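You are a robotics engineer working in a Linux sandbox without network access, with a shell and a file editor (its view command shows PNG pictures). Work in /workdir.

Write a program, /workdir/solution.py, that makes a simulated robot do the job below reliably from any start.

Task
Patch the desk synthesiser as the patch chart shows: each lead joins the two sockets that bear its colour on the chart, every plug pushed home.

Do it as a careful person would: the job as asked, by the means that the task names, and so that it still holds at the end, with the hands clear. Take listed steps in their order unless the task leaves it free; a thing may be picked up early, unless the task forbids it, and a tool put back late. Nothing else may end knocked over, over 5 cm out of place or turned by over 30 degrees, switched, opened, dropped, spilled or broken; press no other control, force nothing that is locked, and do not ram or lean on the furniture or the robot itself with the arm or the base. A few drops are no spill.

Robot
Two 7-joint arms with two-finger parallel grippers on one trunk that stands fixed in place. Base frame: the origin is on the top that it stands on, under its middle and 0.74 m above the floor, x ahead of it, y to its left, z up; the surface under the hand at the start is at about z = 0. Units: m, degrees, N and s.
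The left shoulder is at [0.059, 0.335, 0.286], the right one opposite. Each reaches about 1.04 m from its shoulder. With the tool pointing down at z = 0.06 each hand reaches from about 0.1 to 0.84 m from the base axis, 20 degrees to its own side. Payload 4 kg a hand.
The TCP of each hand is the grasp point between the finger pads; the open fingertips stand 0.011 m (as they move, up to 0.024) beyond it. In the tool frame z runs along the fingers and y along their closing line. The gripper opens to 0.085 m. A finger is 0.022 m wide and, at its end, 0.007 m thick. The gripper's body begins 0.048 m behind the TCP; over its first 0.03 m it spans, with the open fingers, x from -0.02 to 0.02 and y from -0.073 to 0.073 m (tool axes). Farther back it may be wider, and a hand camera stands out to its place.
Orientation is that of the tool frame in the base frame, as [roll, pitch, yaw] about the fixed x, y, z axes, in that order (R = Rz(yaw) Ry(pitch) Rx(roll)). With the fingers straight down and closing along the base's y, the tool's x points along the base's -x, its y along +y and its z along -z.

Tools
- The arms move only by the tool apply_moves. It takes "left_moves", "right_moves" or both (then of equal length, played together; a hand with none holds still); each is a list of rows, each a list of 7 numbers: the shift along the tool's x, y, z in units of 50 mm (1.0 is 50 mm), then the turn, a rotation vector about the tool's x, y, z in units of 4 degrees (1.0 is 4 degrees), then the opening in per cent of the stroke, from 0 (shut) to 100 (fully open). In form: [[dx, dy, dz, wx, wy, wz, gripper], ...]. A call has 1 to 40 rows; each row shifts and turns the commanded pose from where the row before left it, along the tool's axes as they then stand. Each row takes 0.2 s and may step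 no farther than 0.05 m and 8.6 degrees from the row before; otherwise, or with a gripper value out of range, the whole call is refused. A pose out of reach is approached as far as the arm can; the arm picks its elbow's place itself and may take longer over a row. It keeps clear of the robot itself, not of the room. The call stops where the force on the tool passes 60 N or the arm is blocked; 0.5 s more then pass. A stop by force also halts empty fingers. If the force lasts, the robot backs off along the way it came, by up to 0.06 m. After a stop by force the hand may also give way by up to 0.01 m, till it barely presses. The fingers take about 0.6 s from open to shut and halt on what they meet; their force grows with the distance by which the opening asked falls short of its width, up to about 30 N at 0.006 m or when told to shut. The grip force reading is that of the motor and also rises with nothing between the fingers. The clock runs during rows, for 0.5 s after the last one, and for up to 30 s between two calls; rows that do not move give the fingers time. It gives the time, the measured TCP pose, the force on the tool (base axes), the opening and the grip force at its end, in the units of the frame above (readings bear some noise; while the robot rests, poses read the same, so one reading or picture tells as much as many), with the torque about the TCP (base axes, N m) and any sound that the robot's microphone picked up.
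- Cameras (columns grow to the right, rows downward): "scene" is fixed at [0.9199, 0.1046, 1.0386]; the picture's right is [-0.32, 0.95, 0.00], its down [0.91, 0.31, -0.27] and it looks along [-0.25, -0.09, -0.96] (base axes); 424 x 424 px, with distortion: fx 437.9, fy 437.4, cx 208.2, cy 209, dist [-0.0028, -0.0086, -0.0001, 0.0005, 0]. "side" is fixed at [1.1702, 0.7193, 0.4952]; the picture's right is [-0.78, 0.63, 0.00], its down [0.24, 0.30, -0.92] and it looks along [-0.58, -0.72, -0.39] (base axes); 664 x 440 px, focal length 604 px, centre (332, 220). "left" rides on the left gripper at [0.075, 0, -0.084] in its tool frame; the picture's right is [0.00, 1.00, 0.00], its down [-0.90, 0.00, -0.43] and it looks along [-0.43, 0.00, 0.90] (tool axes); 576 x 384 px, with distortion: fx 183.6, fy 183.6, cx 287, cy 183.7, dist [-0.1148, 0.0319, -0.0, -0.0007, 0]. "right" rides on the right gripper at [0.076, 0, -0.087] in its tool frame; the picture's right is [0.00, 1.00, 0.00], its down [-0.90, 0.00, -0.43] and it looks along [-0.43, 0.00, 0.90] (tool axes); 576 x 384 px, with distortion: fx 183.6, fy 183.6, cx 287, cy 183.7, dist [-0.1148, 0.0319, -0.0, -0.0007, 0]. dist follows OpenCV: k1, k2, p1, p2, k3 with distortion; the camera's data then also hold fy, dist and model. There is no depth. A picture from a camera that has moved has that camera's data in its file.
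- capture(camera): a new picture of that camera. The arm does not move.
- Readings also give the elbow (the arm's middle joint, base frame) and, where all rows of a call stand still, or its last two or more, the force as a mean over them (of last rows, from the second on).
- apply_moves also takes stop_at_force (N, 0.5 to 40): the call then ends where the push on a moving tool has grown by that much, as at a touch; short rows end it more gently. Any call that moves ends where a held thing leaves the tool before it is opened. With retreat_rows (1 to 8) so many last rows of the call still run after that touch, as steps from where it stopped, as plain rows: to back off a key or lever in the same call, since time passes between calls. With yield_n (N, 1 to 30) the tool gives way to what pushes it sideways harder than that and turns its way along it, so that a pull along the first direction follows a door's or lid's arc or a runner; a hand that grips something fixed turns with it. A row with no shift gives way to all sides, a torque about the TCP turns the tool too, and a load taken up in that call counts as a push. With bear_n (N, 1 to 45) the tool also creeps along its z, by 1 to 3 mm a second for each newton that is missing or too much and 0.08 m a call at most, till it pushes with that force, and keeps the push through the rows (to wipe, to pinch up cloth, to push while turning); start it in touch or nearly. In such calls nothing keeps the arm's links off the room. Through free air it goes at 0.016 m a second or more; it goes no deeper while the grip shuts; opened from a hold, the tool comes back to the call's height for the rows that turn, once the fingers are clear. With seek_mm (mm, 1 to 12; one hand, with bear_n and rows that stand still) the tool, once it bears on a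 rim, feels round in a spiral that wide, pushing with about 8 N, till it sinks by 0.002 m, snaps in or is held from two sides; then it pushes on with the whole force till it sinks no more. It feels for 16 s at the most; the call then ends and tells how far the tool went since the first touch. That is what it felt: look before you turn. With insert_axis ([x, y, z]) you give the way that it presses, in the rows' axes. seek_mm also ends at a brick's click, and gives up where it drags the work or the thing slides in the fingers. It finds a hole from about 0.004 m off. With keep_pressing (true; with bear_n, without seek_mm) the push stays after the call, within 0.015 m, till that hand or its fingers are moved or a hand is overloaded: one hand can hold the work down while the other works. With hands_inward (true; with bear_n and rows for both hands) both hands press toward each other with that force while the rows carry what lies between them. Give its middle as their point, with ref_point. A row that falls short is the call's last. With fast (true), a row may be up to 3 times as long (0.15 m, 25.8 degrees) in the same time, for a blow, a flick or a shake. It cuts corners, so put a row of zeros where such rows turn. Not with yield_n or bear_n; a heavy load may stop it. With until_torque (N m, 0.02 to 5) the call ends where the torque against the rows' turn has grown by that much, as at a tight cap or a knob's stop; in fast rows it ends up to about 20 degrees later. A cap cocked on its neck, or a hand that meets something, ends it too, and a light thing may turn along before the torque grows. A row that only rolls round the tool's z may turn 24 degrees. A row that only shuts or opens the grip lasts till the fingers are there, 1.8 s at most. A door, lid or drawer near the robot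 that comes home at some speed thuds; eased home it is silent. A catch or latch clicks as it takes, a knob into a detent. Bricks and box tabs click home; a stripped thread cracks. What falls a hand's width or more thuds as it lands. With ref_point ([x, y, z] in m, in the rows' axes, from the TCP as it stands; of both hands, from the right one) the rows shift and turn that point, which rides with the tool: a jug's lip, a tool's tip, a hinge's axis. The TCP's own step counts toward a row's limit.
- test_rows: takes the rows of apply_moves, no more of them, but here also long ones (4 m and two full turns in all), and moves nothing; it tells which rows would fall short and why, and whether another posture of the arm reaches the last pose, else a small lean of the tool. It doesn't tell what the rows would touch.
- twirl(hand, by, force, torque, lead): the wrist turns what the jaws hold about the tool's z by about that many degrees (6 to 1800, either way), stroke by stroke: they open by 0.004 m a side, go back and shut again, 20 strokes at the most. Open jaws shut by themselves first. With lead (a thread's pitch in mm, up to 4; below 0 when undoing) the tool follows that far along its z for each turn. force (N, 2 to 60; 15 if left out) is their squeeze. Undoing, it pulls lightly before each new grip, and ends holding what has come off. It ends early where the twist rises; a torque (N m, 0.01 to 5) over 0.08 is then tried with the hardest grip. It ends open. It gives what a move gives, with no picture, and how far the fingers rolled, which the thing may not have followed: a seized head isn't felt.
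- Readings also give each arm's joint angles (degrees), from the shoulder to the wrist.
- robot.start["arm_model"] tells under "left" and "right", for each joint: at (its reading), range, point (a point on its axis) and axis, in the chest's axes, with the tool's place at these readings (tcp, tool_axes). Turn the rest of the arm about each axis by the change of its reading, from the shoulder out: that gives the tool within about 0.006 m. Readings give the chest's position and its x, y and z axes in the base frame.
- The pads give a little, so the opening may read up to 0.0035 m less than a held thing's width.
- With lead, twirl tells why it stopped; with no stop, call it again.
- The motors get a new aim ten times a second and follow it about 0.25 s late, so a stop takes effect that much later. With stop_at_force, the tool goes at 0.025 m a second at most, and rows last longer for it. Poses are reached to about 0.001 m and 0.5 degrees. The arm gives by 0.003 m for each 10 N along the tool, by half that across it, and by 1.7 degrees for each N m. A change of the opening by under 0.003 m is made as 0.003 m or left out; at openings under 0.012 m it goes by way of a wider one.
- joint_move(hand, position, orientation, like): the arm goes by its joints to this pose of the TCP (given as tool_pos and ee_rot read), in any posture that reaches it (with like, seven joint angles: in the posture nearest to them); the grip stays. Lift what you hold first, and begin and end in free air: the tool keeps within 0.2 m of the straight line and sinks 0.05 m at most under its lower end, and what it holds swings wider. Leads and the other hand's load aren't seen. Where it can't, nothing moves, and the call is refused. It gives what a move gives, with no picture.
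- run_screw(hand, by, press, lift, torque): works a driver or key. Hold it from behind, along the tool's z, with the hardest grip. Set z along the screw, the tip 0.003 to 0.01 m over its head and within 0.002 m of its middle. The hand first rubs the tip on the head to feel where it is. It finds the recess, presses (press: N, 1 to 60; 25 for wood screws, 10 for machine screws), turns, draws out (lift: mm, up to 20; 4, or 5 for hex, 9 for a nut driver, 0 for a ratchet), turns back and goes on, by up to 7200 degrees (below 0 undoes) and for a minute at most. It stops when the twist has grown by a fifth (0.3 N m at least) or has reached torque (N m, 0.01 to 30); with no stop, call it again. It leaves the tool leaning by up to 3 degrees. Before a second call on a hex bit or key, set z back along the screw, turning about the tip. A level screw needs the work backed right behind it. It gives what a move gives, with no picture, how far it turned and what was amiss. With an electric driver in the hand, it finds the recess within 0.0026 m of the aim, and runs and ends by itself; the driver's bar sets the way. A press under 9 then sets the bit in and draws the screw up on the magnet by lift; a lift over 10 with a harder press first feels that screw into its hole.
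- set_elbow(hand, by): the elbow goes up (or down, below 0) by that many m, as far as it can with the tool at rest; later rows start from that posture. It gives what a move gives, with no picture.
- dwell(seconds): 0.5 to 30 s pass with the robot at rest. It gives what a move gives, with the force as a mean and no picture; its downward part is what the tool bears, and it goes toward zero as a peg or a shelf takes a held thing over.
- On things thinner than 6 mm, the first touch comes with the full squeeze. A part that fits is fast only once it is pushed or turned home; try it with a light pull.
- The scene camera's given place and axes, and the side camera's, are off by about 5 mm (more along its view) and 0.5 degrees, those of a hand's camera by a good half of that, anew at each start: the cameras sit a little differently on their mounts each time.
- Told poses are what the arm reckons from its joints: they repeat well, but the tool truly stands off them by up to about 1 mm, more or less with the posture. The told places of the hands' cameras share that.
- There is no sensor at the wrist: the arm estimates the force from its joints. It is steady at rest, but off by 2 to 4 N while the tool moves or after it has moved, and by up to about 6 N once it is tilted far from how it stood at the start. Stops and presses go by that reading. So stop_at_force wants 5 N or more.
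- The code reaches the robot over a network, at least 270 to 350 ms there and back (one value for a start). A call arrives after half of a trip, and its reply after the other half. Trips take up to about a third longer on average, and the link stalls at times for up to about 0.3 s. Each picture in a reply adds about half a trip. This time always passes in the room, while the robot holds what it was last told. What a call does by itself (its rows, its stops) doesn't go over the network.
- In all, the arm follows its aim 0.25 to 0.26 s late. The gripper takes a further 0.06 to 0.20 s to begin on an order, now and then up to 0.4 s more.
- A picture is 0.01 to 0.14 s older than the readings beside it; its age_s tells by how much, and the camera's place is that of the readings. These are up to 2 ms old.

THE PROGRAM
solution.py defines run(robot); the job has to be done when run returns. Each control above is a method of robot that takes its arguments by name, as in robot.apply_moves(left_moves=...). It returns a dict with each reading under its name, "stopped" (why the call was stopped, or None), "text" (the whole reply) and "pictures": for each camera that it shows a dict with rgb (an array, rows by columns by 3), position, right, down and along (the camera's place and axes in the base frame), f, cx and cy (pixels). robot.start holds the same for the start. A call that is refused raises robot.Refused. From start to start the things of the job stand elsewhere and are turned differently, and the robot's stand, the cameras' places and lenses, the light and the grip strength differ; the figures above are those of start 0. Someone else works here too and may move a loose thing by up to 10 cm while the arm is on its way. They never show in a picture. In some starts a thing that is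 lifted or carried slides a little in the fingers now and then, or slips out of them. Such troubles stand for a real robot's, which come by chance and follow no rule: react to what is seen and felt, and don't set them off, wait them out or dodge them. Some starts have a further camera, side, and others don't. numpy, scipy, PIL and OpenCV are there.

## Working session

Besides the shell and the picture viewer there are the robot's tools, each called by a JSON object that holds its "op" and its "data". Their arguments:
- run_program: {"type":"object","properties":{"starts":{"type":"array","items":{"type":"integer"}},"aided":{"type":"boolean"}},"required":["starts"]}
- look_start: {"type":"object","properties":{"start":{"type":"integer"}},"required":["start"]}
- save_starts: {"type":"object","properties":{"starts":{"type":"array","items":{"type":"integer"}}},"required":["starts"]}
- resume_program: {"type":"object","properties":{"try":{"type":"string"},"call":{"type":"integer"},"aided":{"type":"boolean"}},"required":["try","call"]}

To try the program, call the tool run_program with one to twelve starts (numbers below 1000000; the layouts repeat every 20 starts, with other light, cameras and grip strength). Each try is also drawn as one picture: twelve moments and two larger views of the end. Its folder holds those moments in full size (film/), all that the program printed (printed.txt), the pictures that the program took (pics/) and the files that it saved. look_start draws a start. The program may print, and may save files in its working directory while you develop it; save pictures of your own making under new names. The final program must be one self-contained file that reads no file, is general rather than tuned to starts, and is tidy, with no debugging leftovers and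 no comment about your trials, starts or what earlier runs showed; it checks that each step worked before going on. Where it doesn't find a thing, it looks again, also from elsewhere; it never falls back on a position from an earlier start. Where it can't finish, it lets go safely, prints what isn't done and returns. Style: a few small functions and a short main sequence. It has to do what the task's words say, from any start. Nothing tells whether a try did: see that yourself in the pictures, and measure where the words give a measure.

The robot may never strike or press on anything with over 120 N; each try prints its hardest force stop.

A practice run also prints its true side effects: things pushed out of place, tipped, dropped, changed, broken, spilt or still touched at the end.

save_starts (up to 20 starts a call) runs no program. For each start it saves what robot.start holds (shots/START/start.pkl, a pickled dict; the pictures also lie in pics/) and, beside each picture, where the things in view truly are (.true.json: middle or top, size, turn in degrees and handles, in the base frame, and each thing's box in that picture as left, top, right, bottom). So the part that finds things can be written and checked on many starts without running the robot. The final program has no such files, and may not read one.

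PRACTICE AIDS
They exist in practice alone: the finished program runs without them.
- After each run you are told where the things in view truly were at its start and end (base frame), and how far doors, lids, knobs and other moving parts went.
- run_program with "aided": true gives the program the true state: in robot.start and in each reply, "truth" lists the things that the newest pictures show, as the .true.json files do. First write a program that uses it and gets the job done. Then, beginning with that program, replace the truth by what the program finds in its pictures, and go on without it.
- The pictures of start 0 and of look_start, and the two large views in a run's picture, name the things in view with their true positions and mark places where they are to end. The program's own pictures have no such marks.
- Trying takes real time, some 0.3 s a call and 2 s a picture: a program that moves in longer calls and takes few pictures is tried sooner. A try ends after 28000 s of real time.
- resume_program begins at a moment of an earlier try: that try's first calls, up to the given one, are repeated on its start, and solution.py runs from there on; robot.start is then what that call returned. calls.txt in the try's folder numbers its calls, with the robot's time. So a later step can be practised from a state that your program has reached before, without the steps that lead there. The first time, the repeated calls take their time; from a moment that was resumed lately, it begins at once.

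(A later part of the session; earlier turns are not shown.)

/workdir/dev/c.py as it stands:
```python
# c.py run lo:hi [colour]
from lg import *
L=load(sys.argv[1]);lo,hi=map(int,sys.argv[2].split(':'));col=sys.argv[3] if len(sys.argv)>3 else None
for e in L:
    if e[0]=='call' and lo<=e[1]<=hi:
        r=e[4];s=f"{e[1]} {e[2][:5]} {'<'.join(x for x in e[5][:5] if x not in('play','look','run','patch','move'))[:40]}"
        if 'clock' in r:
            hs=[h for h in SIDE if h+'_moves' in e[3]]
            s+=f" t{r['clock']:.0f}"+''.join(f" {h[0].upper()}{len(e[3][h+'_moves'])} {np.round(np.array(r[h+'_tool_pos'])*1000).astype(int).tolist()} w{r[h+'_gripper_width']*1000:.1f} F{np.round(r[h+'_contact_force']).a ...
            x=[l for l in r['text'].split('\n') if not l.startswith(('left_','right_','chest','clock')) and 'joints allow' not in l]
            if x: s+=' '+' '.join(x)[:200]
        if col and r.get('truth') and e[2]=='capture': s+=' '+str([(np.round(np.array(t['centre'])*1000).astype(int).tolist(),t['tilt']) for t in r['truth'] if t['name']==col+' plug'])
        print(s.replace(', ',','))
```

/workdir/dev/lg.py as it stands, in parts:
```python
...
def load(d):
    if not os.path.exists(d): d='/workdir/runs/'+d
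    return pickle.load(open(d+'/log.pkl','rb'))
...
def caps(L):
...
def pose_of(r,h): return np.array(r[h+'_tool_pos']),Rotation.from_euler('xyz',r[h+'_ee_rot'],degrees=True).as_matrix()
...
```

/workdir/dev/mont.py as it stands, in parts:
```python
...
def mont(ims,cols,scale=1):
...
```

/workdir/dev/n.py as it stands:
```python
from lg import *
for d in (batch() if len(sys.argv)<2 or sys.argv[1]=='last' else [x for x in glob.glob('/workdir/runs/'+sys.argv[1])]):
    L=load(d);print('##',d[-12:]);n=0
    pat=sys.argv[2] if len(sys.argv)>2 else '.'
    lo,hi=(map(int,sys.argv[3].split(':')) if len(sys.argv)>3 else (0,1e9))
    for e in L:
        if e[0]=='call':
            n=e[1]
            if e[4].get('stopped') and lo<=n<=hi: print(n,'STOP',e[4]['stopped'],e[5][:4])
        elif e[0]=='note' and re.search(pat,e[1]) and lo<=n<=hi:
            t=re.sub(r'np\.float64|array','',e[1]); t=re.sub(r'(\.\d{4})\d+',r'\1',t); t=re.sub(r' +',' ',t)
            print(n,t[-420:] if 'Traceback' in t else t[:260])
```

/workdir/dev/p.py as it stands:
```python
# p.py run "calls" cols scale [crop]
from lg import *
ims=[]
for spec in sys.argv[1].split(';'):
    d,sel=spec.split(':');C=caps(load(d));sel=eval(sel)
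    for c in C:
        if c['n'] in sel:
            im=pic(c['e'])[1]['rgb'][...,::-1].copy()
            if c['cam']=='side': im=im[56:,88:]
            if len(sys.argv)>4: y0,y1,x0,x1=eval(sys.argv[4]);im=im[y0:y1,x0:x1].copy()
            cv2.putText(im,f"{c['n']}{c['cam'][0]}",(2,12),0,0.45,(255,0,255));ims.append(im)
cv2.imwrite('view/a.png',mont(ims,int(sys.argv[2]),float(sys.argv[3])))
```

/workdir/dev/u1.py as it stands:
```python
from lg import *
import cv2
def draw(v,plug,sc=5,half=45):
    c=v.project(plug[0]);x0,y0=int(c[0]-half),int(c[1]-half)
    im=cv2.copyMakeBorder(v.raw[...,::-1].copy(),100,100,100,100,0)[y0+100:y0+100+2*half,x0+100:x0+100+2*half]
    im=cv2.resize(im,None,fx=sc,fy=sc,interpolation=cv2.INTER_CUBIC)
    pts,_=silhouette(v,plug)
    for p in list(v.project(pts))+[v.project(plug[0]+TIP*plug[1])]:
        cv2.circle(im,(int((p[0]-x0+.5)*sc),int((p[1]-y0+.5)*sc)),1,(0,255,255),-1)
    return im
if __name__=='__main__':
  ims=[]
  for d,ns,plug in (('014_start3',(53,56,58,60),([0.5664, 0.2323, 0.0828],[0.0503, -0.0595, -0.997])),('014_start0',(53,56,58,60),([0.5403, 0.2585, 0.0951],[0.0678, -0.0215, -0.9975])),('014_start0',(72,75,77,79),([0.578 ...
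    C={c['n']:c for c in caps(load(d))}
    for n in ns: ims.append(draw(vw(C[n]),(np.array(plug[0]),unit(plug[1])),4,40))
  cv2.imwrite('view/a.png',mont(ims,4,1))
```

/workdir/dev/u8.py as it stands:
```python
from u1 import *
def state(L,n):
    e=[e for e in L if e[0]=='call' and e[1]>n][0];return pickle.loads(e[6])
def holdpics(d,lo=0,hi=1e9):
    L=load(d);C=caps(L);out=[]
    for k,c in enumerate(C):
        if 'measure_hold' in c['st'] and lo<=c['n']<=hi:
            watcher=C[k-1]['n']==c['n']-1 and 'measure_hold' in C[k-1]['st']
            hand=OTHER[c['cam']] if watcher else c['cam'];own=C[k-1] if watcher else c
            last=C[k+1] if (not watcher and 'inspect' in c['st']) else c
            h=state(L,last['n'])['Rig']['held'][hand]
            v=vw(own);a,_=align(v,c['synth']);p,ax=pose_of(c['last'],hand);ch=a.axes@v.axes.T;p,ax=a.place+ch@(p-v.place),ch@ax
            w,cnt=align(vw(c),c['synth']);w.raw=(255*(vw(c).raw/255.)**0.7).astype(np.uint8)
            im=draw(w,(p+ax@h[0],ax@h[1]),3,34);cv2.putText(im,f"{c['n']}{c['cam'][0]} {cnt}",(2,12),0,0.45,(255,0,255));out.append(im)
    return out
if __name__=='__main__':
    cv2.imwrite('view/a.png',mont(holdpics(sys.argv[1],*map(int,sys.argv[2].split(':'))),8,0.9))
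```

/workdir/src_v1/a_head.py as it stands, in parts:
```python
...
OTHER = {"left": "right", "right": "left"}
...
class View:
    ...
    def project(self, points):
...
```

```bash
cd /workdir && python3 dev/n.py '018_start2' '.' | tail -40; python3 dev/n.py '018_start4' 'hold|probe|Trouble' | tail -20;  python3 dev/n.py '018_start5' 'hold|probe|Trouble' | tail -24
```

```text
## s/018_start2
18 mount left [-0.0005, -0.0009, 0.0036, -0.0046, -0.0036, 0.0044] [0.5532, 0.0702, -0.0011, 0.0384]
35 mount right [0.0042, -0.0003, -0.0035, -0.0069, 0.001, -0.0037] [0.5527, 0.0709, 0.0001, 0.0469]
37 chart [0.3729, 0.1698, 0.0, -0.1366] ('purple', 'red', 'orange', 'green', 'blue', 'yellow')
37 ===== purple 72.2
41 best purple 0.0373 2
44 pinch purple left [0.5785, 0.3008, 0.005] [0.3321, -0.9432, -0.0001] [18] 40
56 dangling 0.7767 [-0.009, 0.018, -0.012]
56 take right [0.542, -0.0121, 0.179] [-0.0435, 0.065, -0.9969] [23, 22]
58 take right [0.5419, -0.0117, 0.1798] [-0.051, 0.0903, -0.9946] [19, 21, 23]
66 formation right 0.347 1
69 hold right 9 [10, 9] [-13.6, 0.0, 43.7, 44.0] [-9.9, 0.1, 43.8, 47.8] [-0.5, 0.0, 0.1]
69 formation left 0.1275 7
70 sk,colour)
 ~~~~~^^^^^^^^^^^^^^^^^
 File "solution.py", line 1021, in patch
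 inspect(rig, desk, hand, colour, sockets[hand])
 ~~~~~~~^^^^^^^^^^^^^^^^^^^^^^^^^^^^^^^^^^^^^^^^
 File "solution.py", line 935, in inspect
 still_held(rig, hand)
 ~~~~~~~~~~^^^^^^^^^^^
 File "solution.py", line 777, in still_held
 raise Trouble(f"the plug slipped from the {hand} hand")
<run_path>.Trouble: the plug slipped from the left hand

70 real 133 cpu 6
72 hold left 15 [12, 16] [-19.8, -0.0, 42.2, 39.9] [-18.7, 0.7, 44.4, 41.3] [-0.9, -0.6, 1.4]
75 hold left 13 [16] [-18.7, 0.7, 44.4, 41.3] [-18.7, 1.4, 42.3, 41.3] [-0.8, -0.5, 1.1]
77 hold left 12 [13] [-18.7, 1.4, 42.3, 41.3] [-18.7, 1.7, 42.5, 41.3] [-0.8, -0.5, 1.0]
81 probe 0.0 0.0 [0.4, 0.4, -1.2] -0.8 [-1.0, 1.0, 9.0] [0.0, 0.0, 1.0]
84 probe 0.0012 0.0 [0.8, -0.3, -0.8] -1.2 [2.0, 2.0, 11.0] [-1.0, -0.0, -0.0]
89 probe -0.0012 0.0 [0.8, -0.8, -0.9] -1.1 [1.0, 2.0, 9.0] [1.0, -0.0, -0.0]
94 probe 0.0 0.0012 [1.4, 0.1, -1.2] -0.8 [-0.0, 1.0, 11.0] [1.0, 0.0, 1.0]
99 probe 0.0 -0.0012 [0.4, -0.4, -1.1] -0.9 [-3.0, 2.0, 7.0] [0.0, 1.0, 2.0]
102 probe 0.0024 0.0 [1.1, 0.1, -1.1] -0.9 [-2.0, 2.0, 8.0] [2.0, -0.0, 0.0]
106 probe -0.0024 0.0 [0.3, -0.4, -1.3] -0.7 [-0.0, 2.0, 7.0] [1.0, 0.0, 0.0]
107 n.py", line 1023, in patch
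 plug_in(rig, desk, hand, colour, sockets[hand])
 ~~~~~~~^^^^^^^^^^^^^^^^^^^^^^^^^^^^^^^^^^^^^^^^
 File "solution.py", line 1009, in plug_in
 error, unloaded = find_hole(rig, desk, hand, colour, index)
 ~~~~~~~~~^^^^^^^^^^^^^^^^^^^^^^^^^^^^^^^^
 File "solution.py", line 965, in find_hole
 raise Trouble("the pin does not find its socket")
<run_path>.Trouble: the pin does not find its socket

69 hold right 8 [13, 9] [-13.6, 0.0, 43.7, 44.0] [-11.0, -0.3, 42.0, 46.0] [-0.2, -0.4, -0.1]
72 hold left 15 [16, 18] [-19.7, 0.0, 43.2, 40.3] [-19.4, -0.9, 42.8, 40.9] [-2.1, -0.0, -1.3]
75 hold left 12 [11] [-19.4, -0.9, 42.8, 40.9] [-19.4, -0.3, 41.7, 40.9] [-2.1, 0.1, -0.9]
77 hold left 12 [13] [-19.4, -0.3, 41.7, 40.9] [-19.4, -0.9, 41.8, 40.9] [-2.2, 0.4, -1.0]
81 probe 0.0 0.0 [-0.8, -0.0, -4.3] 2.3 [-0.0, 1.0, 3.0] [-2.0, -0.0, -1.0]
101 hold right 9 [9] [-11.0, -0.3, 42.0, 46.0] [-11.0, -0.1, 42.4, 45.9] [0.1, -0.4, -0.3]
103 hold right 9 [10] [-11.0, -0.1, 42.4, 45.9] [-11.0, -0.2, 42.2, 45.9] [0.0, -0.6, -0.0]
107 probe 0.0 0.0 [-0.2, 0.5, -0.6] -1.4 [-1.0, -1.0, 7.0] [-1.0, -2.0, 0.0]
112 probe 0.0012 0.0 [-0.1, -0.3, -4.0] 2.0 [2.0, -1.0, 2.0] [-1.0, -2.0, 1.0]
117 probe -0.0012 0.0 [0.0, 0.5, -0.4] -1.6 [-2.0, -0.0, 6.0] [-0.0, -2.0, 0.0]
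122 probe 0.0 0.0012 [-0.5, -0.0, -1.0] -1.0 [-2.0, 0.0, 6.0] [1.0, -2.0, 0.0]
125 probe 0.0 -0.0012 [0.3, -0.1, -0.6] -1.4 [-1.0, -1.0, 6.0] [0.0, -2.0, 0.0]
130 probe 0.0024 0.0 [1.0, 0.3, -3.9] 1.9 [1.0, 1.0, 2.0] [1.0, -1.0, 0.0]
133 probe -0.0024 0.0 [0.4, -0.0, -0.5] -1.5 [1.0, -2.0, 8.0] [-1.0, -2.0, -1.0]
134 n.py", line 1023, in patch
 plug_in(rig, desk, hand, colour, sockets[hand])
 ~~~~~~~^^^^^^^^^^^^^^^^^^^^^^^^^^^^^^^^^^^^^^^^
 File "solution.py", line 1009, in plug_in
 error, unloaded = find_hole(rig, desk, hand, colour, index)
 ~~~~~~~~~^^^^^^^^^^^^^^^^^^^^^^^^^^^^^^^^
 File "solution.py", line 965, in find_hole
 raise Trouble("the pin does not find its socket")
<run_path>.Trouble: the pin does not find its socket
```

```bash
cd /workdir && grep -l seek runs/*/calls.txt | head -20; grep -rn "seek" src_v1 dev/*.py *.py 2>/dev/null | cut -c1-220 | head -20; ls runs; ls dev
```

```text
002_start0
003_start0
004_start0
005_start0
006_start0
007_start0
008_start0
009_start0
010_start10
010_start11
010_start2
010_start3
010_start4
010_start5
010_start7
010_start9
011_start0
011_start1
011_start12
011_start15
011_start16
011_start17
011_start19
011_start2
011_start6
011_start8
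012_start0
012_start3
012_start4
013_start3
014_start0
014_start3
014_start4
015_start0
016_start3
017_start0
018_start0
018_start2
018_start3
018_start4
018_start5
018_start7
base.py
build.sh
c.py
geo.py
hook.py
ins.py
kin.py
lg.py
m1.py
m2.py
m3.py
m4.py
m5.py
meas.py
mont.py
n.py
p.py
show.py
st.py
state.py
t1.py
t10.py
t2.py
t3.py
t4.py
t5.py
t6.py
t7.py
t8.py
t9.py
u1.py
u2.py
u3.py
u4.py
u5.py
u6.py
u7.py
u8.py
u9.py
v0.py
v1.py
```

```bash
cd /workdir && grep -n "seek" -r --include=*.py . | cut -c1-260 | head; head -5 runs/018_start5/calls.txt; sed -n 100,115p runs/018_start5/calls.txt; python3 dev/c.py 018_start5 78:125
```

```text
./runs/008_start0/solution.py:76:    do('seek',rows(Z,2),bear_n=22,seek_mm=3,insert_axis=ax)
./runs/009_start0/solution.py:59:        do('seek',rows(Z,2),bear_n=10,seek_mm=3,insert_axis=ax)
./runs/009_start0/solution.py:63:    do('seek',rows(Z,2),bear_n=10,seek_mm=3,insert_axis=ax)
./runs/007_start0/solution.py:66:        b.last=robot.apply_moves(right_moves=[[0]*7]*2,bear_n=25,seek_mm=4,insert_axis=[float(x) for x in R.T@-UP]);rep('seek')
1 1.5 s apply_moves
2 5.8 s apply_moves
3 6.2 s capture
4 10.2 s apply_moves
5 11.5 s dwell
100 183.1 s apply_moves
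101 183.5 s capture
102 185.6 s apply_moves
103 186.0 s capture
104 188.1 s apply_moves
105 189.8 s apply_moves
106 191.4 s apply_moves
107 193.1 s apply_moves
108 194.3 s apply_moves
109 195.9 s apply_moves
110 197.6 s apply_moves
111 199.2 s apply_moves
112 200.8 s apply_moves
113 202.1 s apply_moves
114 203.9 s apply_moves
115 205.5 s apply_moves
78 apply find_hole<plug_in t145 L4 [569,236,95] w9.5 F[-1,-2,-1]
79 apply find_hole<plug_in t147 L4 [570,237,95] w9.5 F[-1,-2,-1]
80 apply find_hole<plug_in t148 L4 [570,236,95] w9.5 F[-2,0,-1]
81 apply nudge<find_hole<plug_in t150 L4 [569,236,91] w9.5 F[-2,0,1]
82 apply nudge<press<plug_in t151 L2 [569,237,88] w9.5 F[-1,-1,2]
83 apply nudge<press<plug_in t153 L2 [569,237,87] w9.5 F[-2,0,5]
84 apply nudge<press<plug_in t154 L2 [569,237,86] w9.5 F[-3,0,8]
85 apply nudge<press<plug_in t155 L2 [569,236,86] w9.5 F[-1,-1,2]
86 apply grip<regrip<plug_in t156 L1 [569,236,84] w19.2 F[-2,-1,0]
87 captu regrip<plug_in
88 apply regrip<plug_in t159 L4 [576,230,88] w19.2 F[-1,-2,-3]
89 apply grip<regrip<plug_in t160 L1 [576,231,88] w9.5 F[-1,-2,-3]
90 apply nudge<press<plug_in t161 L2 [575,231,88] w9.5 F[-3,-1,3]
91 apply nudge<press<plug_in t163 L2 [575,231,87] w9.5 F[-2,0,8]
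92 apply nudge<press<plug_in t164 L2 [575,231,84] w9.5 F[-2,0,8] heard: snap
93 apply nudge<press<plug_in t165 L2 [576,231,84] w9.5 F[-1,-1,0]
94 apply grip<let_go<plug_in t167 L1 [576,231,84] w25.2 F[-1,-2,-2]
95 apply let_go<plug_in t169 L6 [544,264,137] w25.2 F[0,-3,-2]
96 apply travel<park t170 L4 [544,264,220] w25.2 F[-1,-2,0]
97 apply travel<park t178 L33 [481,500,300] w25.2 F[0,1,0]
98 captu <module>
99 apply plug_in t181 R7 [615,157,165] w9.5 F[-1,-2,0]
100 apply find_hole<plug_in t183 R7 [616,158,103] w9.5 F[0,-3,0]
101 captu measure_hold<find_hole<plug_in
102 apply find_hole<plug_in t186 R4 [616,157,96] w9.5 F[-1,-3,2]
103 captu measure_hold<find_hole<plug_in
104 apply find_hole<plug_in t188 R4 [616,158,94] w9.5 F[0,-1,2]
105 apply find_hole<plug_in t190 R4 [616,158,93] w9.5 F[-1,-2,0]
106 apply find_hole<plug_in t191 R4 [616,158,93] w9.5 F[-1,-2,0]
107 apply nudge<find_hole<plug_in t193 R4 [616,158,93] w9.5 F[-2,-3,7]
108 apply nudge<find_hole<plug_in t194 R2 [616,158,95] w9.5 F[0,-1,0]
109 apply find_hole<plug_in t196 R4 [616,156,92] w9.5 F[1,-1,-2]
110 apply find_hole<plug_in t198 R4 [616,157,95] w9.5 F[0,0,0]
111 apply find_hole<plug_in t199 R4 [616,156,93] w9.5 F[-1,-2,1]
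112 apply nudge<find_hole<plug_in t201 R4 [616,156,90] w9.5 F[1,-3,3]
113 apply nudge<find_hole<plug_in t202 R2 [616,156,93] w9.5 F[1,-3,1]
114 apply find_hole<plug_in t204 R4 [617,158,93] w9.5 F[-1,-2,2]
115 apply find_hole<plug_in t206 R4 [617,158,94] w9.5 F[0,-3,1]
116 apply find_hole<plug_in t207 R4 [617,159,94] w9.5 F[0,-2,0]
117 apply nudge<find_hole<plug_in t209 R4 [617,159,93] w9.5 F[-2,-3,6]
118 apply nudge<find_hole<plug_in t210 R2 [617,159,94] w9.5 F[-1,-3,0]
119 apply find_hole<plug_in t212 R4 [617,157,94] w9.5 F[-1,-4,1]
120 apply find_hole<plug_in t214 R4 [618,156,93] w9.5 F[-2,-2,0]
121 apply find_hole<plug_in t215 R4 [617,157,93] w9.5 F[1,-2,0]
122 apply nudge<find_hole<plug_in t217 R4 [617,157,92] w9.5 F[-1,-2,6]
123 apply nudge<find_hole<plug_in t218 R2 [617,156,94] w9.5 F[0,-2,0]
124 apply find_hole<plug_in t220 R4 [616,158,94] w9.5 F[0,-2,0]
125 apply nudge<find_hole<plug_in t222 R4 [616,158,93] w9.5 F[-1,-3,7]
```

```bash
cd /workdir && for r in 007 008 009; do echo == $r; grep -n -i -A3 "seek" runs/${r}_start0/printed.txt | cut -c1-400 | head -24; done; sed -n 40,80p runs/009_start0/solution.py
```

```text
== 007
26:seek [ -1.    0.3 -14.4] [-1.5, -0.7, 11.5] ([0.589, 0.006, 0.074], 33, 36.0) 111.7 ['the right tool went since the first touch: [-0.0022, -0.0003, 0.0]']
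27- up [ -1.1  -0.2 -12.6] [2.2, -0.1, 3.3] ([0.589, 0.005, 0.075], 34, 37.0) 113.8 []
28- up [-1.7 -0.2 -4.2] [2.3, -0.5, 2.4] ([0.589, 0.005, 0.084], 33, 37.0) 115.8 []
29- up [-1.6 -0.4 11.8] [2.4, -0.7, 2.4] ([0.589, 0.005, 0.1], 33, 37.0) 117.8 []
--
31:seek [  1.3   0.8 -14.4] [3.0, 0.0, 7.1] ([0.592, 0.006, 0.074], 33, 37.0) 139.5 ['the right tool went since the first touch: [-0.0013, 0.0001, 0.0001]']
32- up [  1.1  -1.  -12.4] [2.4, 0.7, 2.0] ([0.591, 0.005, 0.075], 33, 37.0) 141.6 []
33- up [ 0.8 -0.9 -4. ] [2.7, -0.5, 2.7] ([0.591, 0.005, 0.084], 33, 37.0) 143.7 []
34- up [ 0.3 -0.8 12. ] [1.1, 0.5, 2.1] ([0.591, 0.005, 0.1], 33, 37.0) 145.7 []
--
36:seek [  0.9  -2.7 -14.5] [0.8, 1.4, 8.3] ([0.591, 0.003, 0.073], 33, 37.0) 167.4 ['the right tool went since the first touch: [0.0005, -0.0013, 0.0]']
37- up [  0.6  -3.4 -11.7] [2.4, 1.0, 2.2] ([0.591, 0.002, 0.076], 33, 37.0) 169.4 []
38- up [ 0.3 -3.3 -4.1] [1.1, 0.6, 3.4] ([0.591, 0.002, 0.084], 33, 37.0) 171.5 []
39- up [-0.7 -3.9 11.8] [1.5, 1.0, 2.1] ([0.59, 0.002, 0.1], 33, 37.0) 173.5 []
== 008
33:seek [ -1.1   8.4 -15.4] [-2.6, -0.7, 9.7] 0.0 ([0.617, 0.01, 0.057], 90, -59.0) 101.4 ['the right tool went since the first touch: [-0.0017, 0.0063, 0.0]']
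34-rest [ -1.1   8.4 -15.4] [-2.7, -0.7, 9.8] 0.0 ([0.617, 0.01, 0.057], 90, -59.0) 102.6 []
35-up [  0.2   8.1 -12.1] [1.3, 0.0, 3.8] 0.0 ([0.617, 0.01, 0.057], 90, -59.0) 104.4 []
36-up [ 0.1  7.2 -3.7] [2.6, -1.6, 1.9] 0.0 ([0.617, 0.01, 0.057], 90, -59.0) 106.0 []
== 009
2:seek [ 1.7  0.5 -9.3] [1.4, 0.4, 2.6] 0.0096 ([0.59, 0.004, 0.068], 2, 23.0) 34.2 ['the right tool went since the first touch: [-0.0002, -0.0024, -0.0097]', 'stopped in row 2 (right hand): it sank and bears again, or is held from two sides; the commanded pose is now t']
3-up [ 1.1 -0.  10.1] [1.6, -0.4, 1.5] 0.0096 ([0.59, 0.004, 0.088], 1, 23.0) 36.2 []
4-at [-2.4  0.1  2.5] [2.6, 1.7, 2.2] 0.0096 ([0.586, 0.004, 0.08], 1, 23.0) 39.5 []
5:seek [-0.5  0.7 -4.5] [2.8, -0.7, 8.6] 0.0092 ([0.587, 0.004, 0.075], 21, 35.0) 56.9 ['the right tool went since the first touch: [0.001, 0.0008, -0.004]']
6-up [-2.8 -0.2  9.5] [2.3, 0.7, 1.8] 0.0092 ([0.585, 0.003, 0.089], 22, 36.0) 58.9 []
    h=np.array([np.cos(np.radians(az)),np.sin(np.radians(az)),0]); al=np.radians(al)
    return frame(-np.cos(al)*UP-np.sin(al)*h,h)
def run(robot):
    b=B(robot)
    s=np.array([0.5893,0.0040,0.0515]);tip=np.array([ 0.009556,-0.00015946,0.04419358])
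    p,R=b.pose('right'); ax=[float(x) for x in R.T@-UP]; g=[0]
    def rep(tag):
        p,Rn=b.pose('right'); print(tag,((p+Rn@tip-s)*1000).round(1),b.last['right_contact_force'],b.last['right_gripper_width'],plugs(b,'blue')[0],b.last['clock'],[l[:110] for l in b.last['text'].split('\n') if not l.startswith(('left','right','chest','clock','stops so'))])
    def rows(v,n): return [[*map(float,R.T@np.array(v)/n/0.05),0,0,0,g[0]]]*n
    def do(tag,r,**k): b.last=robot.apply_moves(right_moves=r,**k);rep(tag)
    def goto(off):
        for k in range(2):
            p,Rn=b.pose('right'); b.last=robot.apply_moves(right_moves=rows(s+off-(p+Rn@tip),2)+rows([0,0,0],2))
        rep('at')
    def grip(v): g[0]=v; do('grip',rows([0,0,0],1))
    Z=[0,0,0]
    s[1]=0.0033
    for off in ([0,0.0018],[-0.0018,0],[0.0018,-0.0005]):
        goto(np.array([*off,0.002]))
        do('seek',rows(Z,2),bear_n=10,seek_mm=3,insert_axis=ax)
        do('up',rows(UP*0.02,4)+rows(Z,2))
        if plugs(b,'blue')[0][1]>8: return
    goto(np.array([0,0,0.002]))
    do('seek',rows(Z,2),bear_n=10,seek_mm=3,insert_axis=ax)
    do('up',rows(UP*0.004,2)+rows(Z,2))
    grip(25)
    goto(np.array([0,0,-0.007+0.016]))
    grip(0); b.cap('right');b.cap('left')
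    for k in range(8):
        do('push',rows(-UP*0.004,2)+rows(Z,2))
        if 'snap' in b.last['text']: break
```

```bash
cd /workdir && nproc && free -g | head -2 && python3 dev/p.py "018_start5:[68,69,71,72,77,103];018_start4:[68,69,77]" 3 1.0
```

```text
2
               total        used        free      shared  buff/cache   available
Mem:               3           0           3           0           0           3
```

View /workdir/view/a.png

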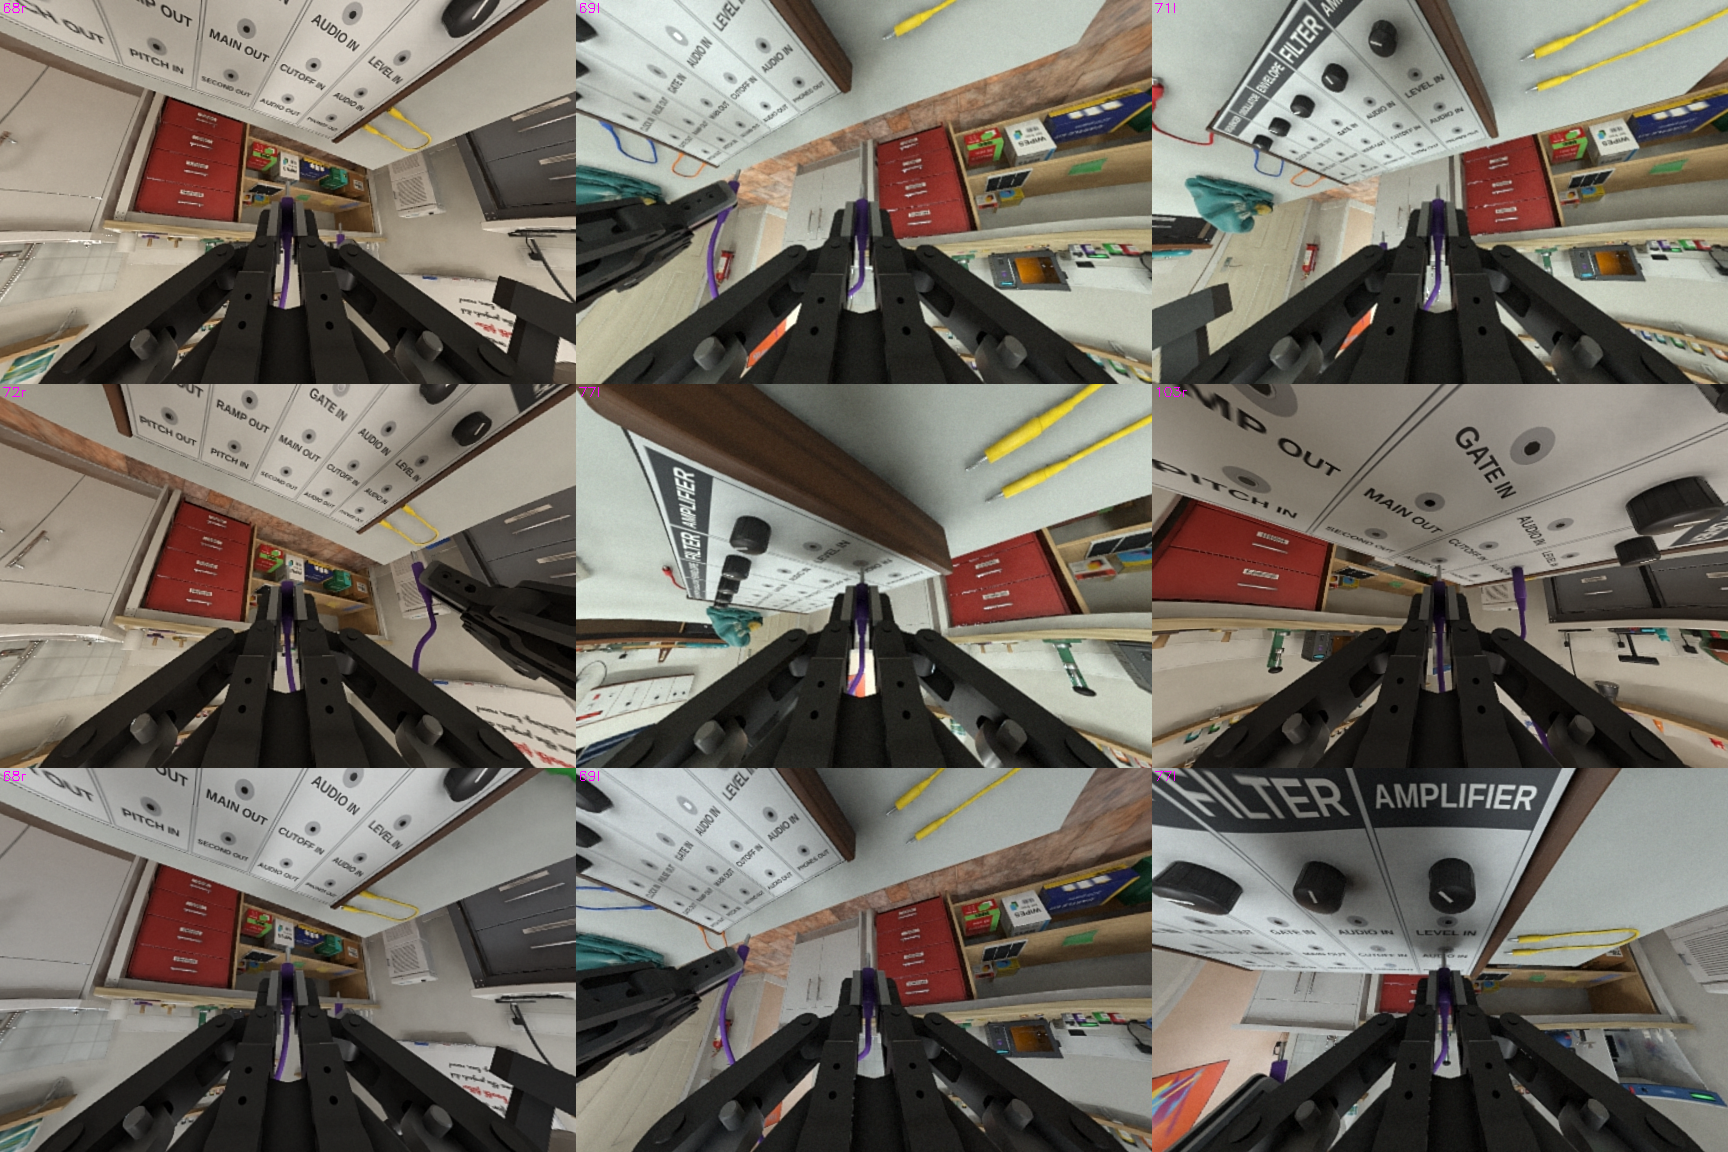

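```bash
cd /workdir && cat > dev/w1.py <<'EOF'
from u8 import *
# zoom on pin in hold pictures
def pinpics(d,lo=0,hi=1e9,sc=6,half=22):
    L=load(d);C=caps(L);out=[]
    for k,c in enumerate(C):
        if 'measure_hold' in c['st'] and lo<=c['n']<=hi:
            watcher=C[k-1]['n']==c['n']-1 and 'measure_hold' in C[k-1]['st']
            hand=OTHER[c['cam']] if watcher else c['cam'];own=C[k-1] if watcher else c
            last=C[k+1] if (not watcher and 'inspect' in c['st']) else c
            h=state(L,last['n'])['Rig']['held'][hand]
            p,ax=pose_of(c['last'],hand);v=vw(c)
            cc=v.project(p+ax@(h[0]+0.012*h[1]));x0,y0=int(cc[0]-half),int(cc[1]-half)
            im=cv2.resize(v.raw[y0:y0+2*half,x0:x0+2*half,::-1],None,fx=sc,fy=sc,interpolation=cv2.INTER_CUBIC)
            cv2.putText(im,f"{c['n']}{c['cam'][0]}",(2,12),0,0.45,(255,0,255));out.append(im)
    return out
if __name__=='__main__':
    cv2.imwrite('view/a.png',mont(pinpics('018_start5')+pinpics('018_start0',100,260),6,1))
EOF
python3 dev/w1.py
```

```text
(no output)
```

View /workdir/view/a.png

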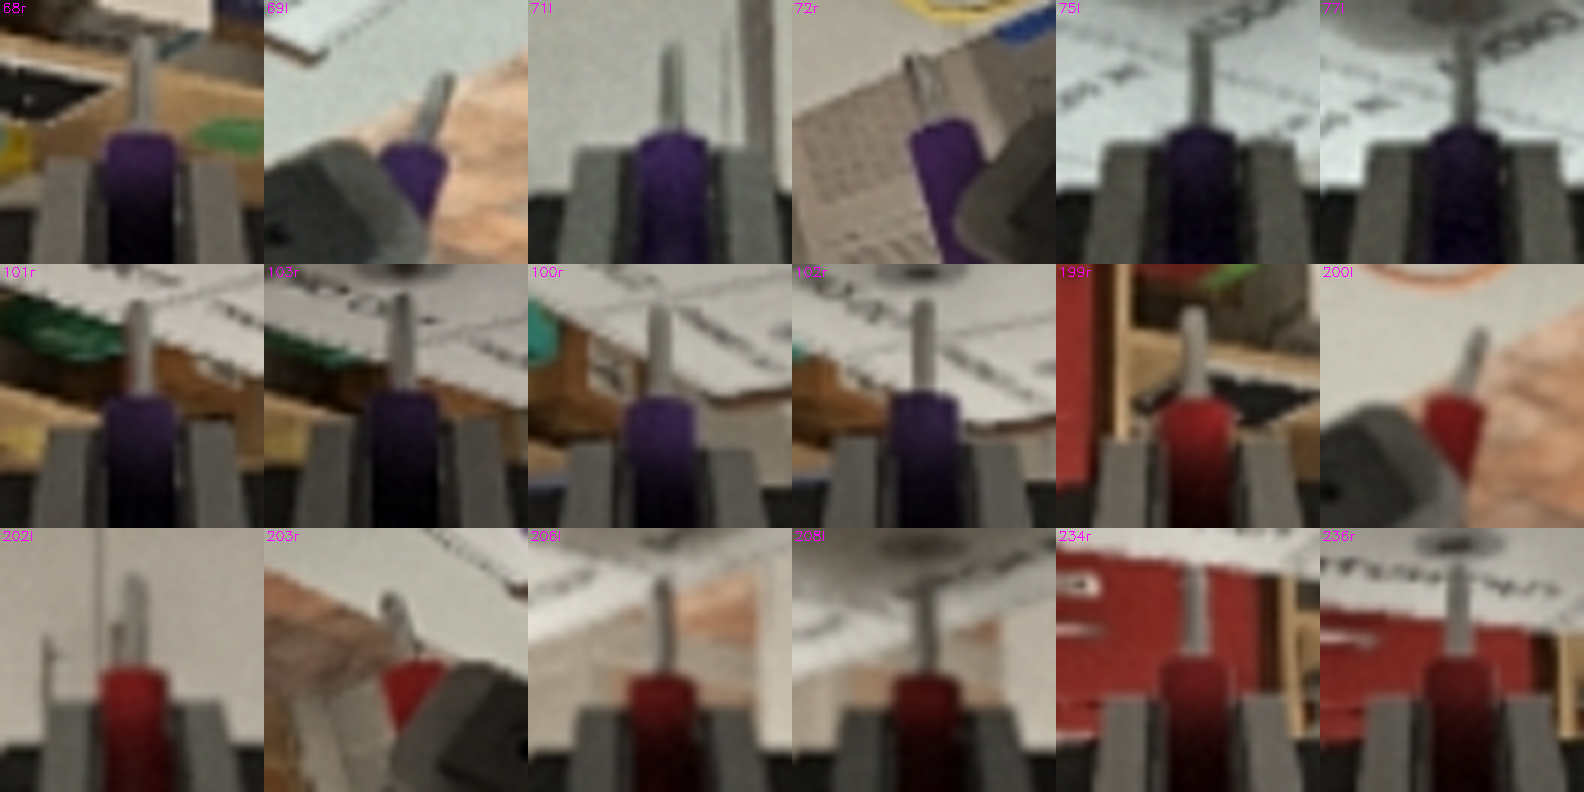

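```bash
cd /workdir && python3 dev/u9.py 018_start0 018_start7 018_start3 | cut -c1-150; python3 dev/n.py '018_start[037]' 'hold|=====' | cut -c1-130
```

```text
018_start0 [ 0.591   0.0587  0.     -0.039 ] [ 0.5914  0.058   0.0005 -0.0347]
200 red r W 13 tip err [ 1.6 -1.1  0.1] tilt err [ 2.5 -0.8] true tip in told tool [-15.   -0.2  44.3]
203 red l W 8 tip err [ 1.5  0.9 -0.5] tilt err [2.5 1.4] true tip in told tool [-11.6   0.9  43.2]
206 red l   9 tip err [-1.2  0.7 -0.9] tilt err [-0.1  1.5] true tip in told tool [-9.9  0.6 43.2]
208 red l   9 tip err [-1.   0.9 -1.6] tilt err [-0.3  0.7] true tip in told tool [-10.1   0.5  42.7]
234 red r   11 tip err [-0.1 -0.7 -0.1] tilt err [ 0.5 -1. ] true tip in told tool [-14.    0.3  44.2]
236 red r   11 tip err [-0.6 -0.3  0.3] tilt err [ 0.5 -0.8] true tip in told tool [-13.7   1.3  44.6]
292 ora r W 8 tip err [ 1.2 -0.3  1.1] tilt err [0.9 0. ] true tip in told tool [-19.2   0.4  42.8]
295 ora l W 10 tip err [1.5 2.1 0.9] tilt err [2.8 4.1] true tip in told tool [-11.3   0.6  45. ]
298 ora l   9 tip err [0.4 0.9 0.9] tilt err [-0.5  1.1] true tip in told tool [-10.    0.3  44.9]
300 ora l   8 tip err [-0.1  0.2  0.5] tilt err [-0.5  1.1] true tip in told tool [-9.7  0.1 44.7]
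324 ora r   8 tip err [ 0.3 -0.2  1. ] tilt err [-1.2 -0. ] true tip in told tool [-18.3   0.4  42.2]
326 ora r   8 tip err [ 0.4 -0.5  0.4] tilt err [-1.1  0.1] true tip in told tool [-18.7   0.2  42.2]
386 gre r W 7 tip err [ 3.5 -0.6  0.6] tilt err [3.4 0.3] true tip in told tool [-14.8  -0.   44.6]
389 gre l W 9 tip err [ 0.9 -0.7  0.6] tilt err [ 1.9 -1.2] true tip in told tool [-18.6   0.5  44.4]
392 gre l   9 tip err [ 1.4 -1.8  1.2] tilt err [ 1.2 -0.3] true tip in told tool [-19.2   0.5  43.9]
394 gre l   7 tip err [ 1.8 -1.3  1.1] tilt err [1.5 0.1] true tip in told tool [-19.    0.6  43.7]
433 gre r   8 tip err [-0.2  0.7  0.8] tilt err [-2.8  1.2] true tip in told tool [-11.3   0.9  43.9]
435 gre r   7 tip err [0.3 0.6 0.4] tilt err [-2.9  0.4] true tip in told tool [-11.8   1.   44.3]
494 blu r W 6 tip err [2.  0.1 1.8] tilt err [ 1.8 -0.2] true tip in told tool [-19.2   0.9  42.5]
497 blu l W 6 tip err [ 4.4 -0.7  0.7] tilt err [8.4 1.2] true tip in told tool [-12.7   0.6  43.8]
500 blu l   5 tip err [ 2.1 -1.9  1.2] tilt err [1.  0.2] true tip in told tool [-9.2 -0.1 43.4]
502 blu l   4 tip err [ 2.4 -2.   0.9] tilt err [ 1.2 -0.8] true tip in told tool [-9.7  0.5 44. ]
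018_start7 [ 0.5178  0.0081  0.     -0.0094] [ 0.5171  0.0079  0.0003 -0.0032]
194 red r W 12 tip err [ 3.3 -0.8  1. ] tilt err [ 7.2 -1.6] true tip in told tool [-16.3  -1.   45.2]
197 red l W 7 tip err [0.6 0.3 0.7] tilt err [1.2 1.5] true tip in told tool [-13.8  -0.5  44.3]
200 red l   9 tip err [-0.9  1.5  0.1] tilt err [0.7 1.5] true tip in told tool [-12.6  -0.6  44.6]
202 red l   11 tip err [-0.4  1.   0.7] tilt err [0.4 1.3] true tip in told tool [-13.3  -0.9  44.8]
237 red r   11 tip err [-2.  -1.3 -0.6] tilt err [-0.2  0.4] true tip in told tool [-11.8  -1.   44.5]
239 red r   10 tip err [-0.7 -0.8 -1.1] tilt err [ 1.1 -0.1] true tip in told tool [-13.3  -0.8  44.3]
303 ora r W 8 tip err [ 0.9 -0.2  1. ] tilt err [ 1.7 -0.6] true tip in told tool [-18.5   0.   43.4]
306 ora l W 10 tip err [2.3 0.5 0.4] tilt err [4.2 0.4] true tip in told tool [-14.7   0.5  45.3]
309 ora l   9 tip err [-0.7 -0.1  1.1] tilt err [-0.2  0.1] true tip in told tool [-11.9  -0.6  45.7]
311 ora l   9 tip err [0.3 0.  1.5] tilt err [-0.2  0.1] true tip in told tool [-12.8  -0.2  45.8]
344 ora r   8 tip err [-0.7  0.6  0.6] tilt err [-2.   0.8] true tip in told tool [-17.    0.3  43.1]
346 ora r   8 tip err [-0.3  0.5  0.1] tilt err [-2.1  0.4] true tip in told tool [-17.6  -0.1  42.6]
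018_start3 None [ 0.6076  0.0136 -0.0001  0.0198]
## s/018_start7
37 ===== purple 72.3
69 hold right 8 [12, 12] [-13.6, 0.0, 43.7, 44.0] [-9.3, -1.0, 43.5, 50.4] [-0.1, 0.1, 0.1]
72 hold left 15 [13, 13] [-19.1, 0.0, 42.9, 40.2] [-18.7, -1.5, 42.5, 41.1] [-1.0, -0.2, 0.6]
75 hold left 12 [10] [-18.7, -1.5, 42.5, 41.1] [-18.6, -1.5, 42.8, 41.1] [-0.8, -0.4, 0.0]
77 hold left 11 [14] [-18.6, -1.5, 42.8, 41.1] [-18.7, -1.0, 42.8, 41.1] [-1.1, -0.4, 0.1]
100 hold right 9 [8] [-9.3, -1.0, 43.5, 50.4] [-9.3, -0.5, 43.4, 50.4] [0.1, 0.0, 0.2]
102 hold right 9 [10] [-9.3, -0.5, 43.4, 50.4] [-9.3, -0.4, 43.6, 50.4] [0.2, 0.2, 0.4]
141 ===== red 246.7
194 hold right 12 [7, 11] [-13.6, 0.0, 43.7, 44.0] [-13.0, -0.1, 43.7, 47.8] [0.0, -0.1, 0.1]
197 hold left 7 [12, 11] [-13.6, 0.0, 43.7, 44.0] [-13.4, -0.9, 43.7, 44.3] [-0.7, 0.4, 0.5]
200 hold left 9 [12] [-13.4, -0.9, 43.7, 44.3] [-13.3, -1.7, 44.4, 44.3] [-0.3, -0.2, 0.1]
202 hold left 11 [8] [-13.3, -1.7, 44.4, 44.3] [-13.3, -1.7, 44.1, 44.3] [-0.2, -0.1, 0.2]
237 hold right 11 [13] [-13.0, -0.1, 43.7, 47.8] [-12.8, 0.1, 45.0, 47.7] [0.3, 0.9, -0.0]
239 hold right 10 [12] [-12.8, 0.1, 45.0, 47.7] [-12.8, -0.1, 45.1, 47.7] [0.4, 1.2, 0.0]
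269 ===== orange 462.6
303 hold right 8 [18, 15] [-19.0, 0.0, 41.9, 40.2] [-17.1, 0.4, 42.1, 42.8] [-0.2, 0.0, 0.1]
306 hold left 10 [14, 9] [-13.6, 0.0, 43.7, 44.0] [-11.9, 0.0, 44.4, 46.3] [-0.6, -0.1, -0.2]
309 hold left 9 [16] [-11.9, 0.0, 44.4, 46.3] [-11.9, -0.1, 44.5, 46.3] [-0.3, -0.5, 0.2]
311 hold left 9 [15] [-11.9, -0.1, 44.5, 46.3] [-12.0, 0.1, 43.8, 46.3] [-0.7, -0.4, -0.0]
344 hold right 8 [18] [-17.1, 0.4, 42.1, 42.8] [-17.1, 0.3, 42.3, 42.8] [0.0, -0.3, 0.0]
346 hold right 8 [13] [-17.1, 0.3, 42.3, 42.8] [-17.1, 0.0, 42.5, 42.8] [0.2, -0.3, 0.3]
374 ===== green 637.6
## s/018_start3
37 ===== purple 70.7
69 hold right 9 [11, 10] [-13.6, 0.0, 43.7, 44.0] [-10.2, -1.5, 42.3, 47.6] [-1.0, -0.1, -0.3]
72 hold left 15 [14, 19] [-19.3, 0.0, 42.0, 39.9] [-19.1, 0.9, 43.4, 40.2] [-4.3, -0.3, -0.3]
75 hold left 15 [24] [-19.1, 0.9, 43.4, 40.2] [-19.2, 0.4, 42.4, 40.2] [-4.3, 0.4, -0.6]
77 hold left 14 [13] [-19.2, 0.4, 42.4, 40.2] [-19.2, 0.4, 41.3, 40.2] [-4.3, 0.5, -0.7]
109 hold right 9 [10] [-10.2, -1.5, 42.3, 47.6] [-10.1, -1.6, 43.1, 47.6] [-1.5, 0.1, -0.5]
111 hold right 9 [8] [-10.1, -1.6, 43.1, 47.6] [-10.1, -1.7, 42.9, 47.6] [-1.3, 0.3, -0.6]
132 ===== red 218.2
166 hold right 13 [14, 18] [-19.7, 0.0, 42.8, 40.2] [-18.8, -0.7, 44.8, 42.0] [0.4, -0.3, -0.6]
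169 hold left 7 [16, 7] [-13.6, 0.0, 43.7, 44.0] [-11.7, 0.9, 42.6, 48.7] [-2.1, 1.3, -0.5]
172 hold left 9 [14] [-11.7, 0.9, 42.6, 48.7] [-11.7, 1.0, 42.8, 48.7] [-2.2, 0.4, -0.1]
174 hold left 9 [14] [-11.7, 1.0, 42.8, 48.7] [-11.7, 1.7, 42.4, 48.7] [-2.1, 0.6, -0.1]
200 hold right 12 [5] [-18.8, -0.7, 44.8, 42.0] [-18.7, -0.6, 45.4, 42.0] [0.8, -0.4, -1.0]
202 hold right 12 [6] [-18.7, -0.6, 45.4, 42.0] [-18.7, -0.5, 45.5, 42.0] [1.0, -0.3, -0.8]
222 ===== orange 367.4
256 hold right 8 [14, 15] [-19.3, -0.0, 42.5, 40.0] [-17.1, -1.0, 41.9, 42.6] [-1.2, 0.2, -1.1]
259 hold left 10 [15, 8] [-13.6, 0.0, 43.7, 44.0] [-12.1, 0.8, 43.9, 47.2] [-3.6, -0.3, -0.4]
262 hold left 8 [14] [-12.1, 0.8, 43.9, 47.2] [-12.1, 0.9, 44.0, 47.2] [-3.3, 0.2, -0.6]
264 hold left 6 [15] [-12.1, 0.9, 44.0, 47.2] [-12.1, 1.5, 43.7, 47.2] [-3.5, 0.6, -0.5]
## s/018_start0
37 ===== purple 70.5
69 hold right 9 [13, 8] [-13.6, 0.0, 43.7, 44.0] [-10.5, -0.1, 42.9, 47.1] [-0.4, 0.0, -0.1]
72 hold left 15 [19, 15] [-19.2, 0.0, 42.3, 39.8] [-20.2, 0.7, 42.7, 40.5] [-1.4, -0.9, 1.5]
75 hold left 15 [9] [-20.2, 0.7, 42.7, 40.5] [-20.2, 1.6, 41.8, 40.5] [-0.9, -0.7, 1.2]
77 hold left 12 [8] [-20.2, 1.6, 41.8, 40.5] [-20.2, 1.6, 42.1, 40.5] [-0.9, -0.6, 1.4]
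100 hold right 9 [10] [-10.5, -0.1, 42.9, 47.1] [-10.5, 0.2, 43.4, 47.1] [0.4, 0.1, 0.3]
102 hold right 9 [6] [-10.5, 0.2, 43.4, 47.1] [-10.5, 0.4, 43.4, 47.1] [0.4, -0.0, 0.0]
147 ===== red 245.9
200 hold right 13 [15, 11] [-13.6, 0.0, 43.7, 44.0] [-14.1, 0.3, 43.9, 45.7] [0.0, -0.4, 0.3]
203 hold left 8 [13, 11] [-13.6, 0.0, 43.7, 44.0] [-11.5, 0.7, 44.2, 46.6] [-1.0, -0.2, 1.1]
206 hold left 9 [9] [-11.5, 0.7, 44.2, 46.6] [-11.5, 0.9, 44.7, 46.6] [-0.5, -0.6, 0.9]
208 hold left 9 [10] [-11.5, 0.9, 44.7, 46.6] [-11.5, 0.6, 44.7, 46.6] [-0.5, -0.6, 0.7]
234 hold right 11 [6] [-14.1, 0.3, 43.9, 45.7] [-14.1, 0.4, 43.9, 45.7] [0.6, -0.0, 0.1]
236 hold right 11 [4] [-14.1, 0.4, 43.9, 45.7] [-14.1, 0.8, 43.9, 45.7] [0.8, 0.2, -0.1]
258 ===== orange 425.4
292 hold right 8 [15, 15] [-19.4, 0.0, 41.7, 40.0] [-18.3, 0.4, 41.7, 42.0] [-0.0, -0.4, 0.3]
295 hold left 10 [12, 11] [-13.6, 0.0, 43.7, 44.0] [-10.8, -0.9, 44.6, 47.8] [-1.0, -0.8, 1.1]
298 hold left 9 [5] [-10.8, -0.9, 44.6, 47.8] [-10.7, -0.4, 44.6, 47.8] [-0.9, -1.1, 1.0]
300 hold left 8 [6] [-10.7, -0.4, 44.6, 47.8] [-10.7, 0.3, 44.6, 47.8] [-0.7, -1.1, 0.7]
324 hold right 8 [13] [-18.3, 0.4, 41.7, 42.0] [-18.3, 0.4, 40.7, 42.0] [0.0, -0.4, 0.0]
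326 hold right 8 [14] [-18.3, 0.4, 40.7, 42.0] [-18.3, 0.5, 41.7, 42.0] [0.4, -0.3, 0.3]
352 ===== green 578.0
386 hold right 7 [17, 10] [-13.6, 0.0, 43.7, 44.0] [-11.5, -0.2, 43.6, 48.3] [-0.1, -0.2, 0.1]
389 hold left 9 [15, 15] [-18.9, 0.0, 42.7, 40.1] [-17.2, 1.8, 43.4, 41.2] [0.1, -1.6, 0.1]
392 hold left 9 [11] [-17.2, 1.8, 43.4, 41.2] [-17.2, 2.1, 42.8, 41.2] [0.4, -1.3, 0.7]
394 hold left 7 [12] [-17.2, 2.1, 42.8, 41.2] [-17.2, 1.9, 43.0, 41.2] [-0.1, -0.8, 1.0]
433 hold right 8 [15] [-11.5, -0.2, 43.6, 48.3] [-11.6, -0.1, 43.0, 48.3] [0.3, -0.3, 0.2]
435 hold right 7 [16] [-11.6, -0.1, 43.0, 48.3] [-11.6, 0.1, 43.3, 48.3] [0.3, -0.3, 0.0]
460 ===== blue 752.6
494 hold right 6 [15, 14] [-18.9, 0.0, 42.0, 40.0] [-17.3, -0.0, 40.4, 42.9] [0.2, -0.1, 0.0]
497 hold left 6 [12, 6] [-13.6, 0.0, 43.7, 44.0] [-9.2, 0.9, 43.1, 47.6] [-0.6, -0.4, 0.8]
500 hold left 5 [10] [-9.2, 0.9, 43.1, 47.6] [-9.2, 1.0, 43.0, 47.6] [-1.6, 0.0, 1.2]
502 hold left 4 [11] [-9.2, 1.0, 43.0, 47.6] [-9.1, 1.8, 43.6, 47.6] [-1.6, -0.2, 1.1]Traceback (most recent call last):
  File "/workdir/dev/u9.py", line 37, in <module>
    F=frame(UP,ax[:,0]);R=turn(UP*ts[3]);Rb=turn(UP*c['synth'][3])
                                  ~~^^^
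TypeError: 'NoneType' object is not subscriptable
```

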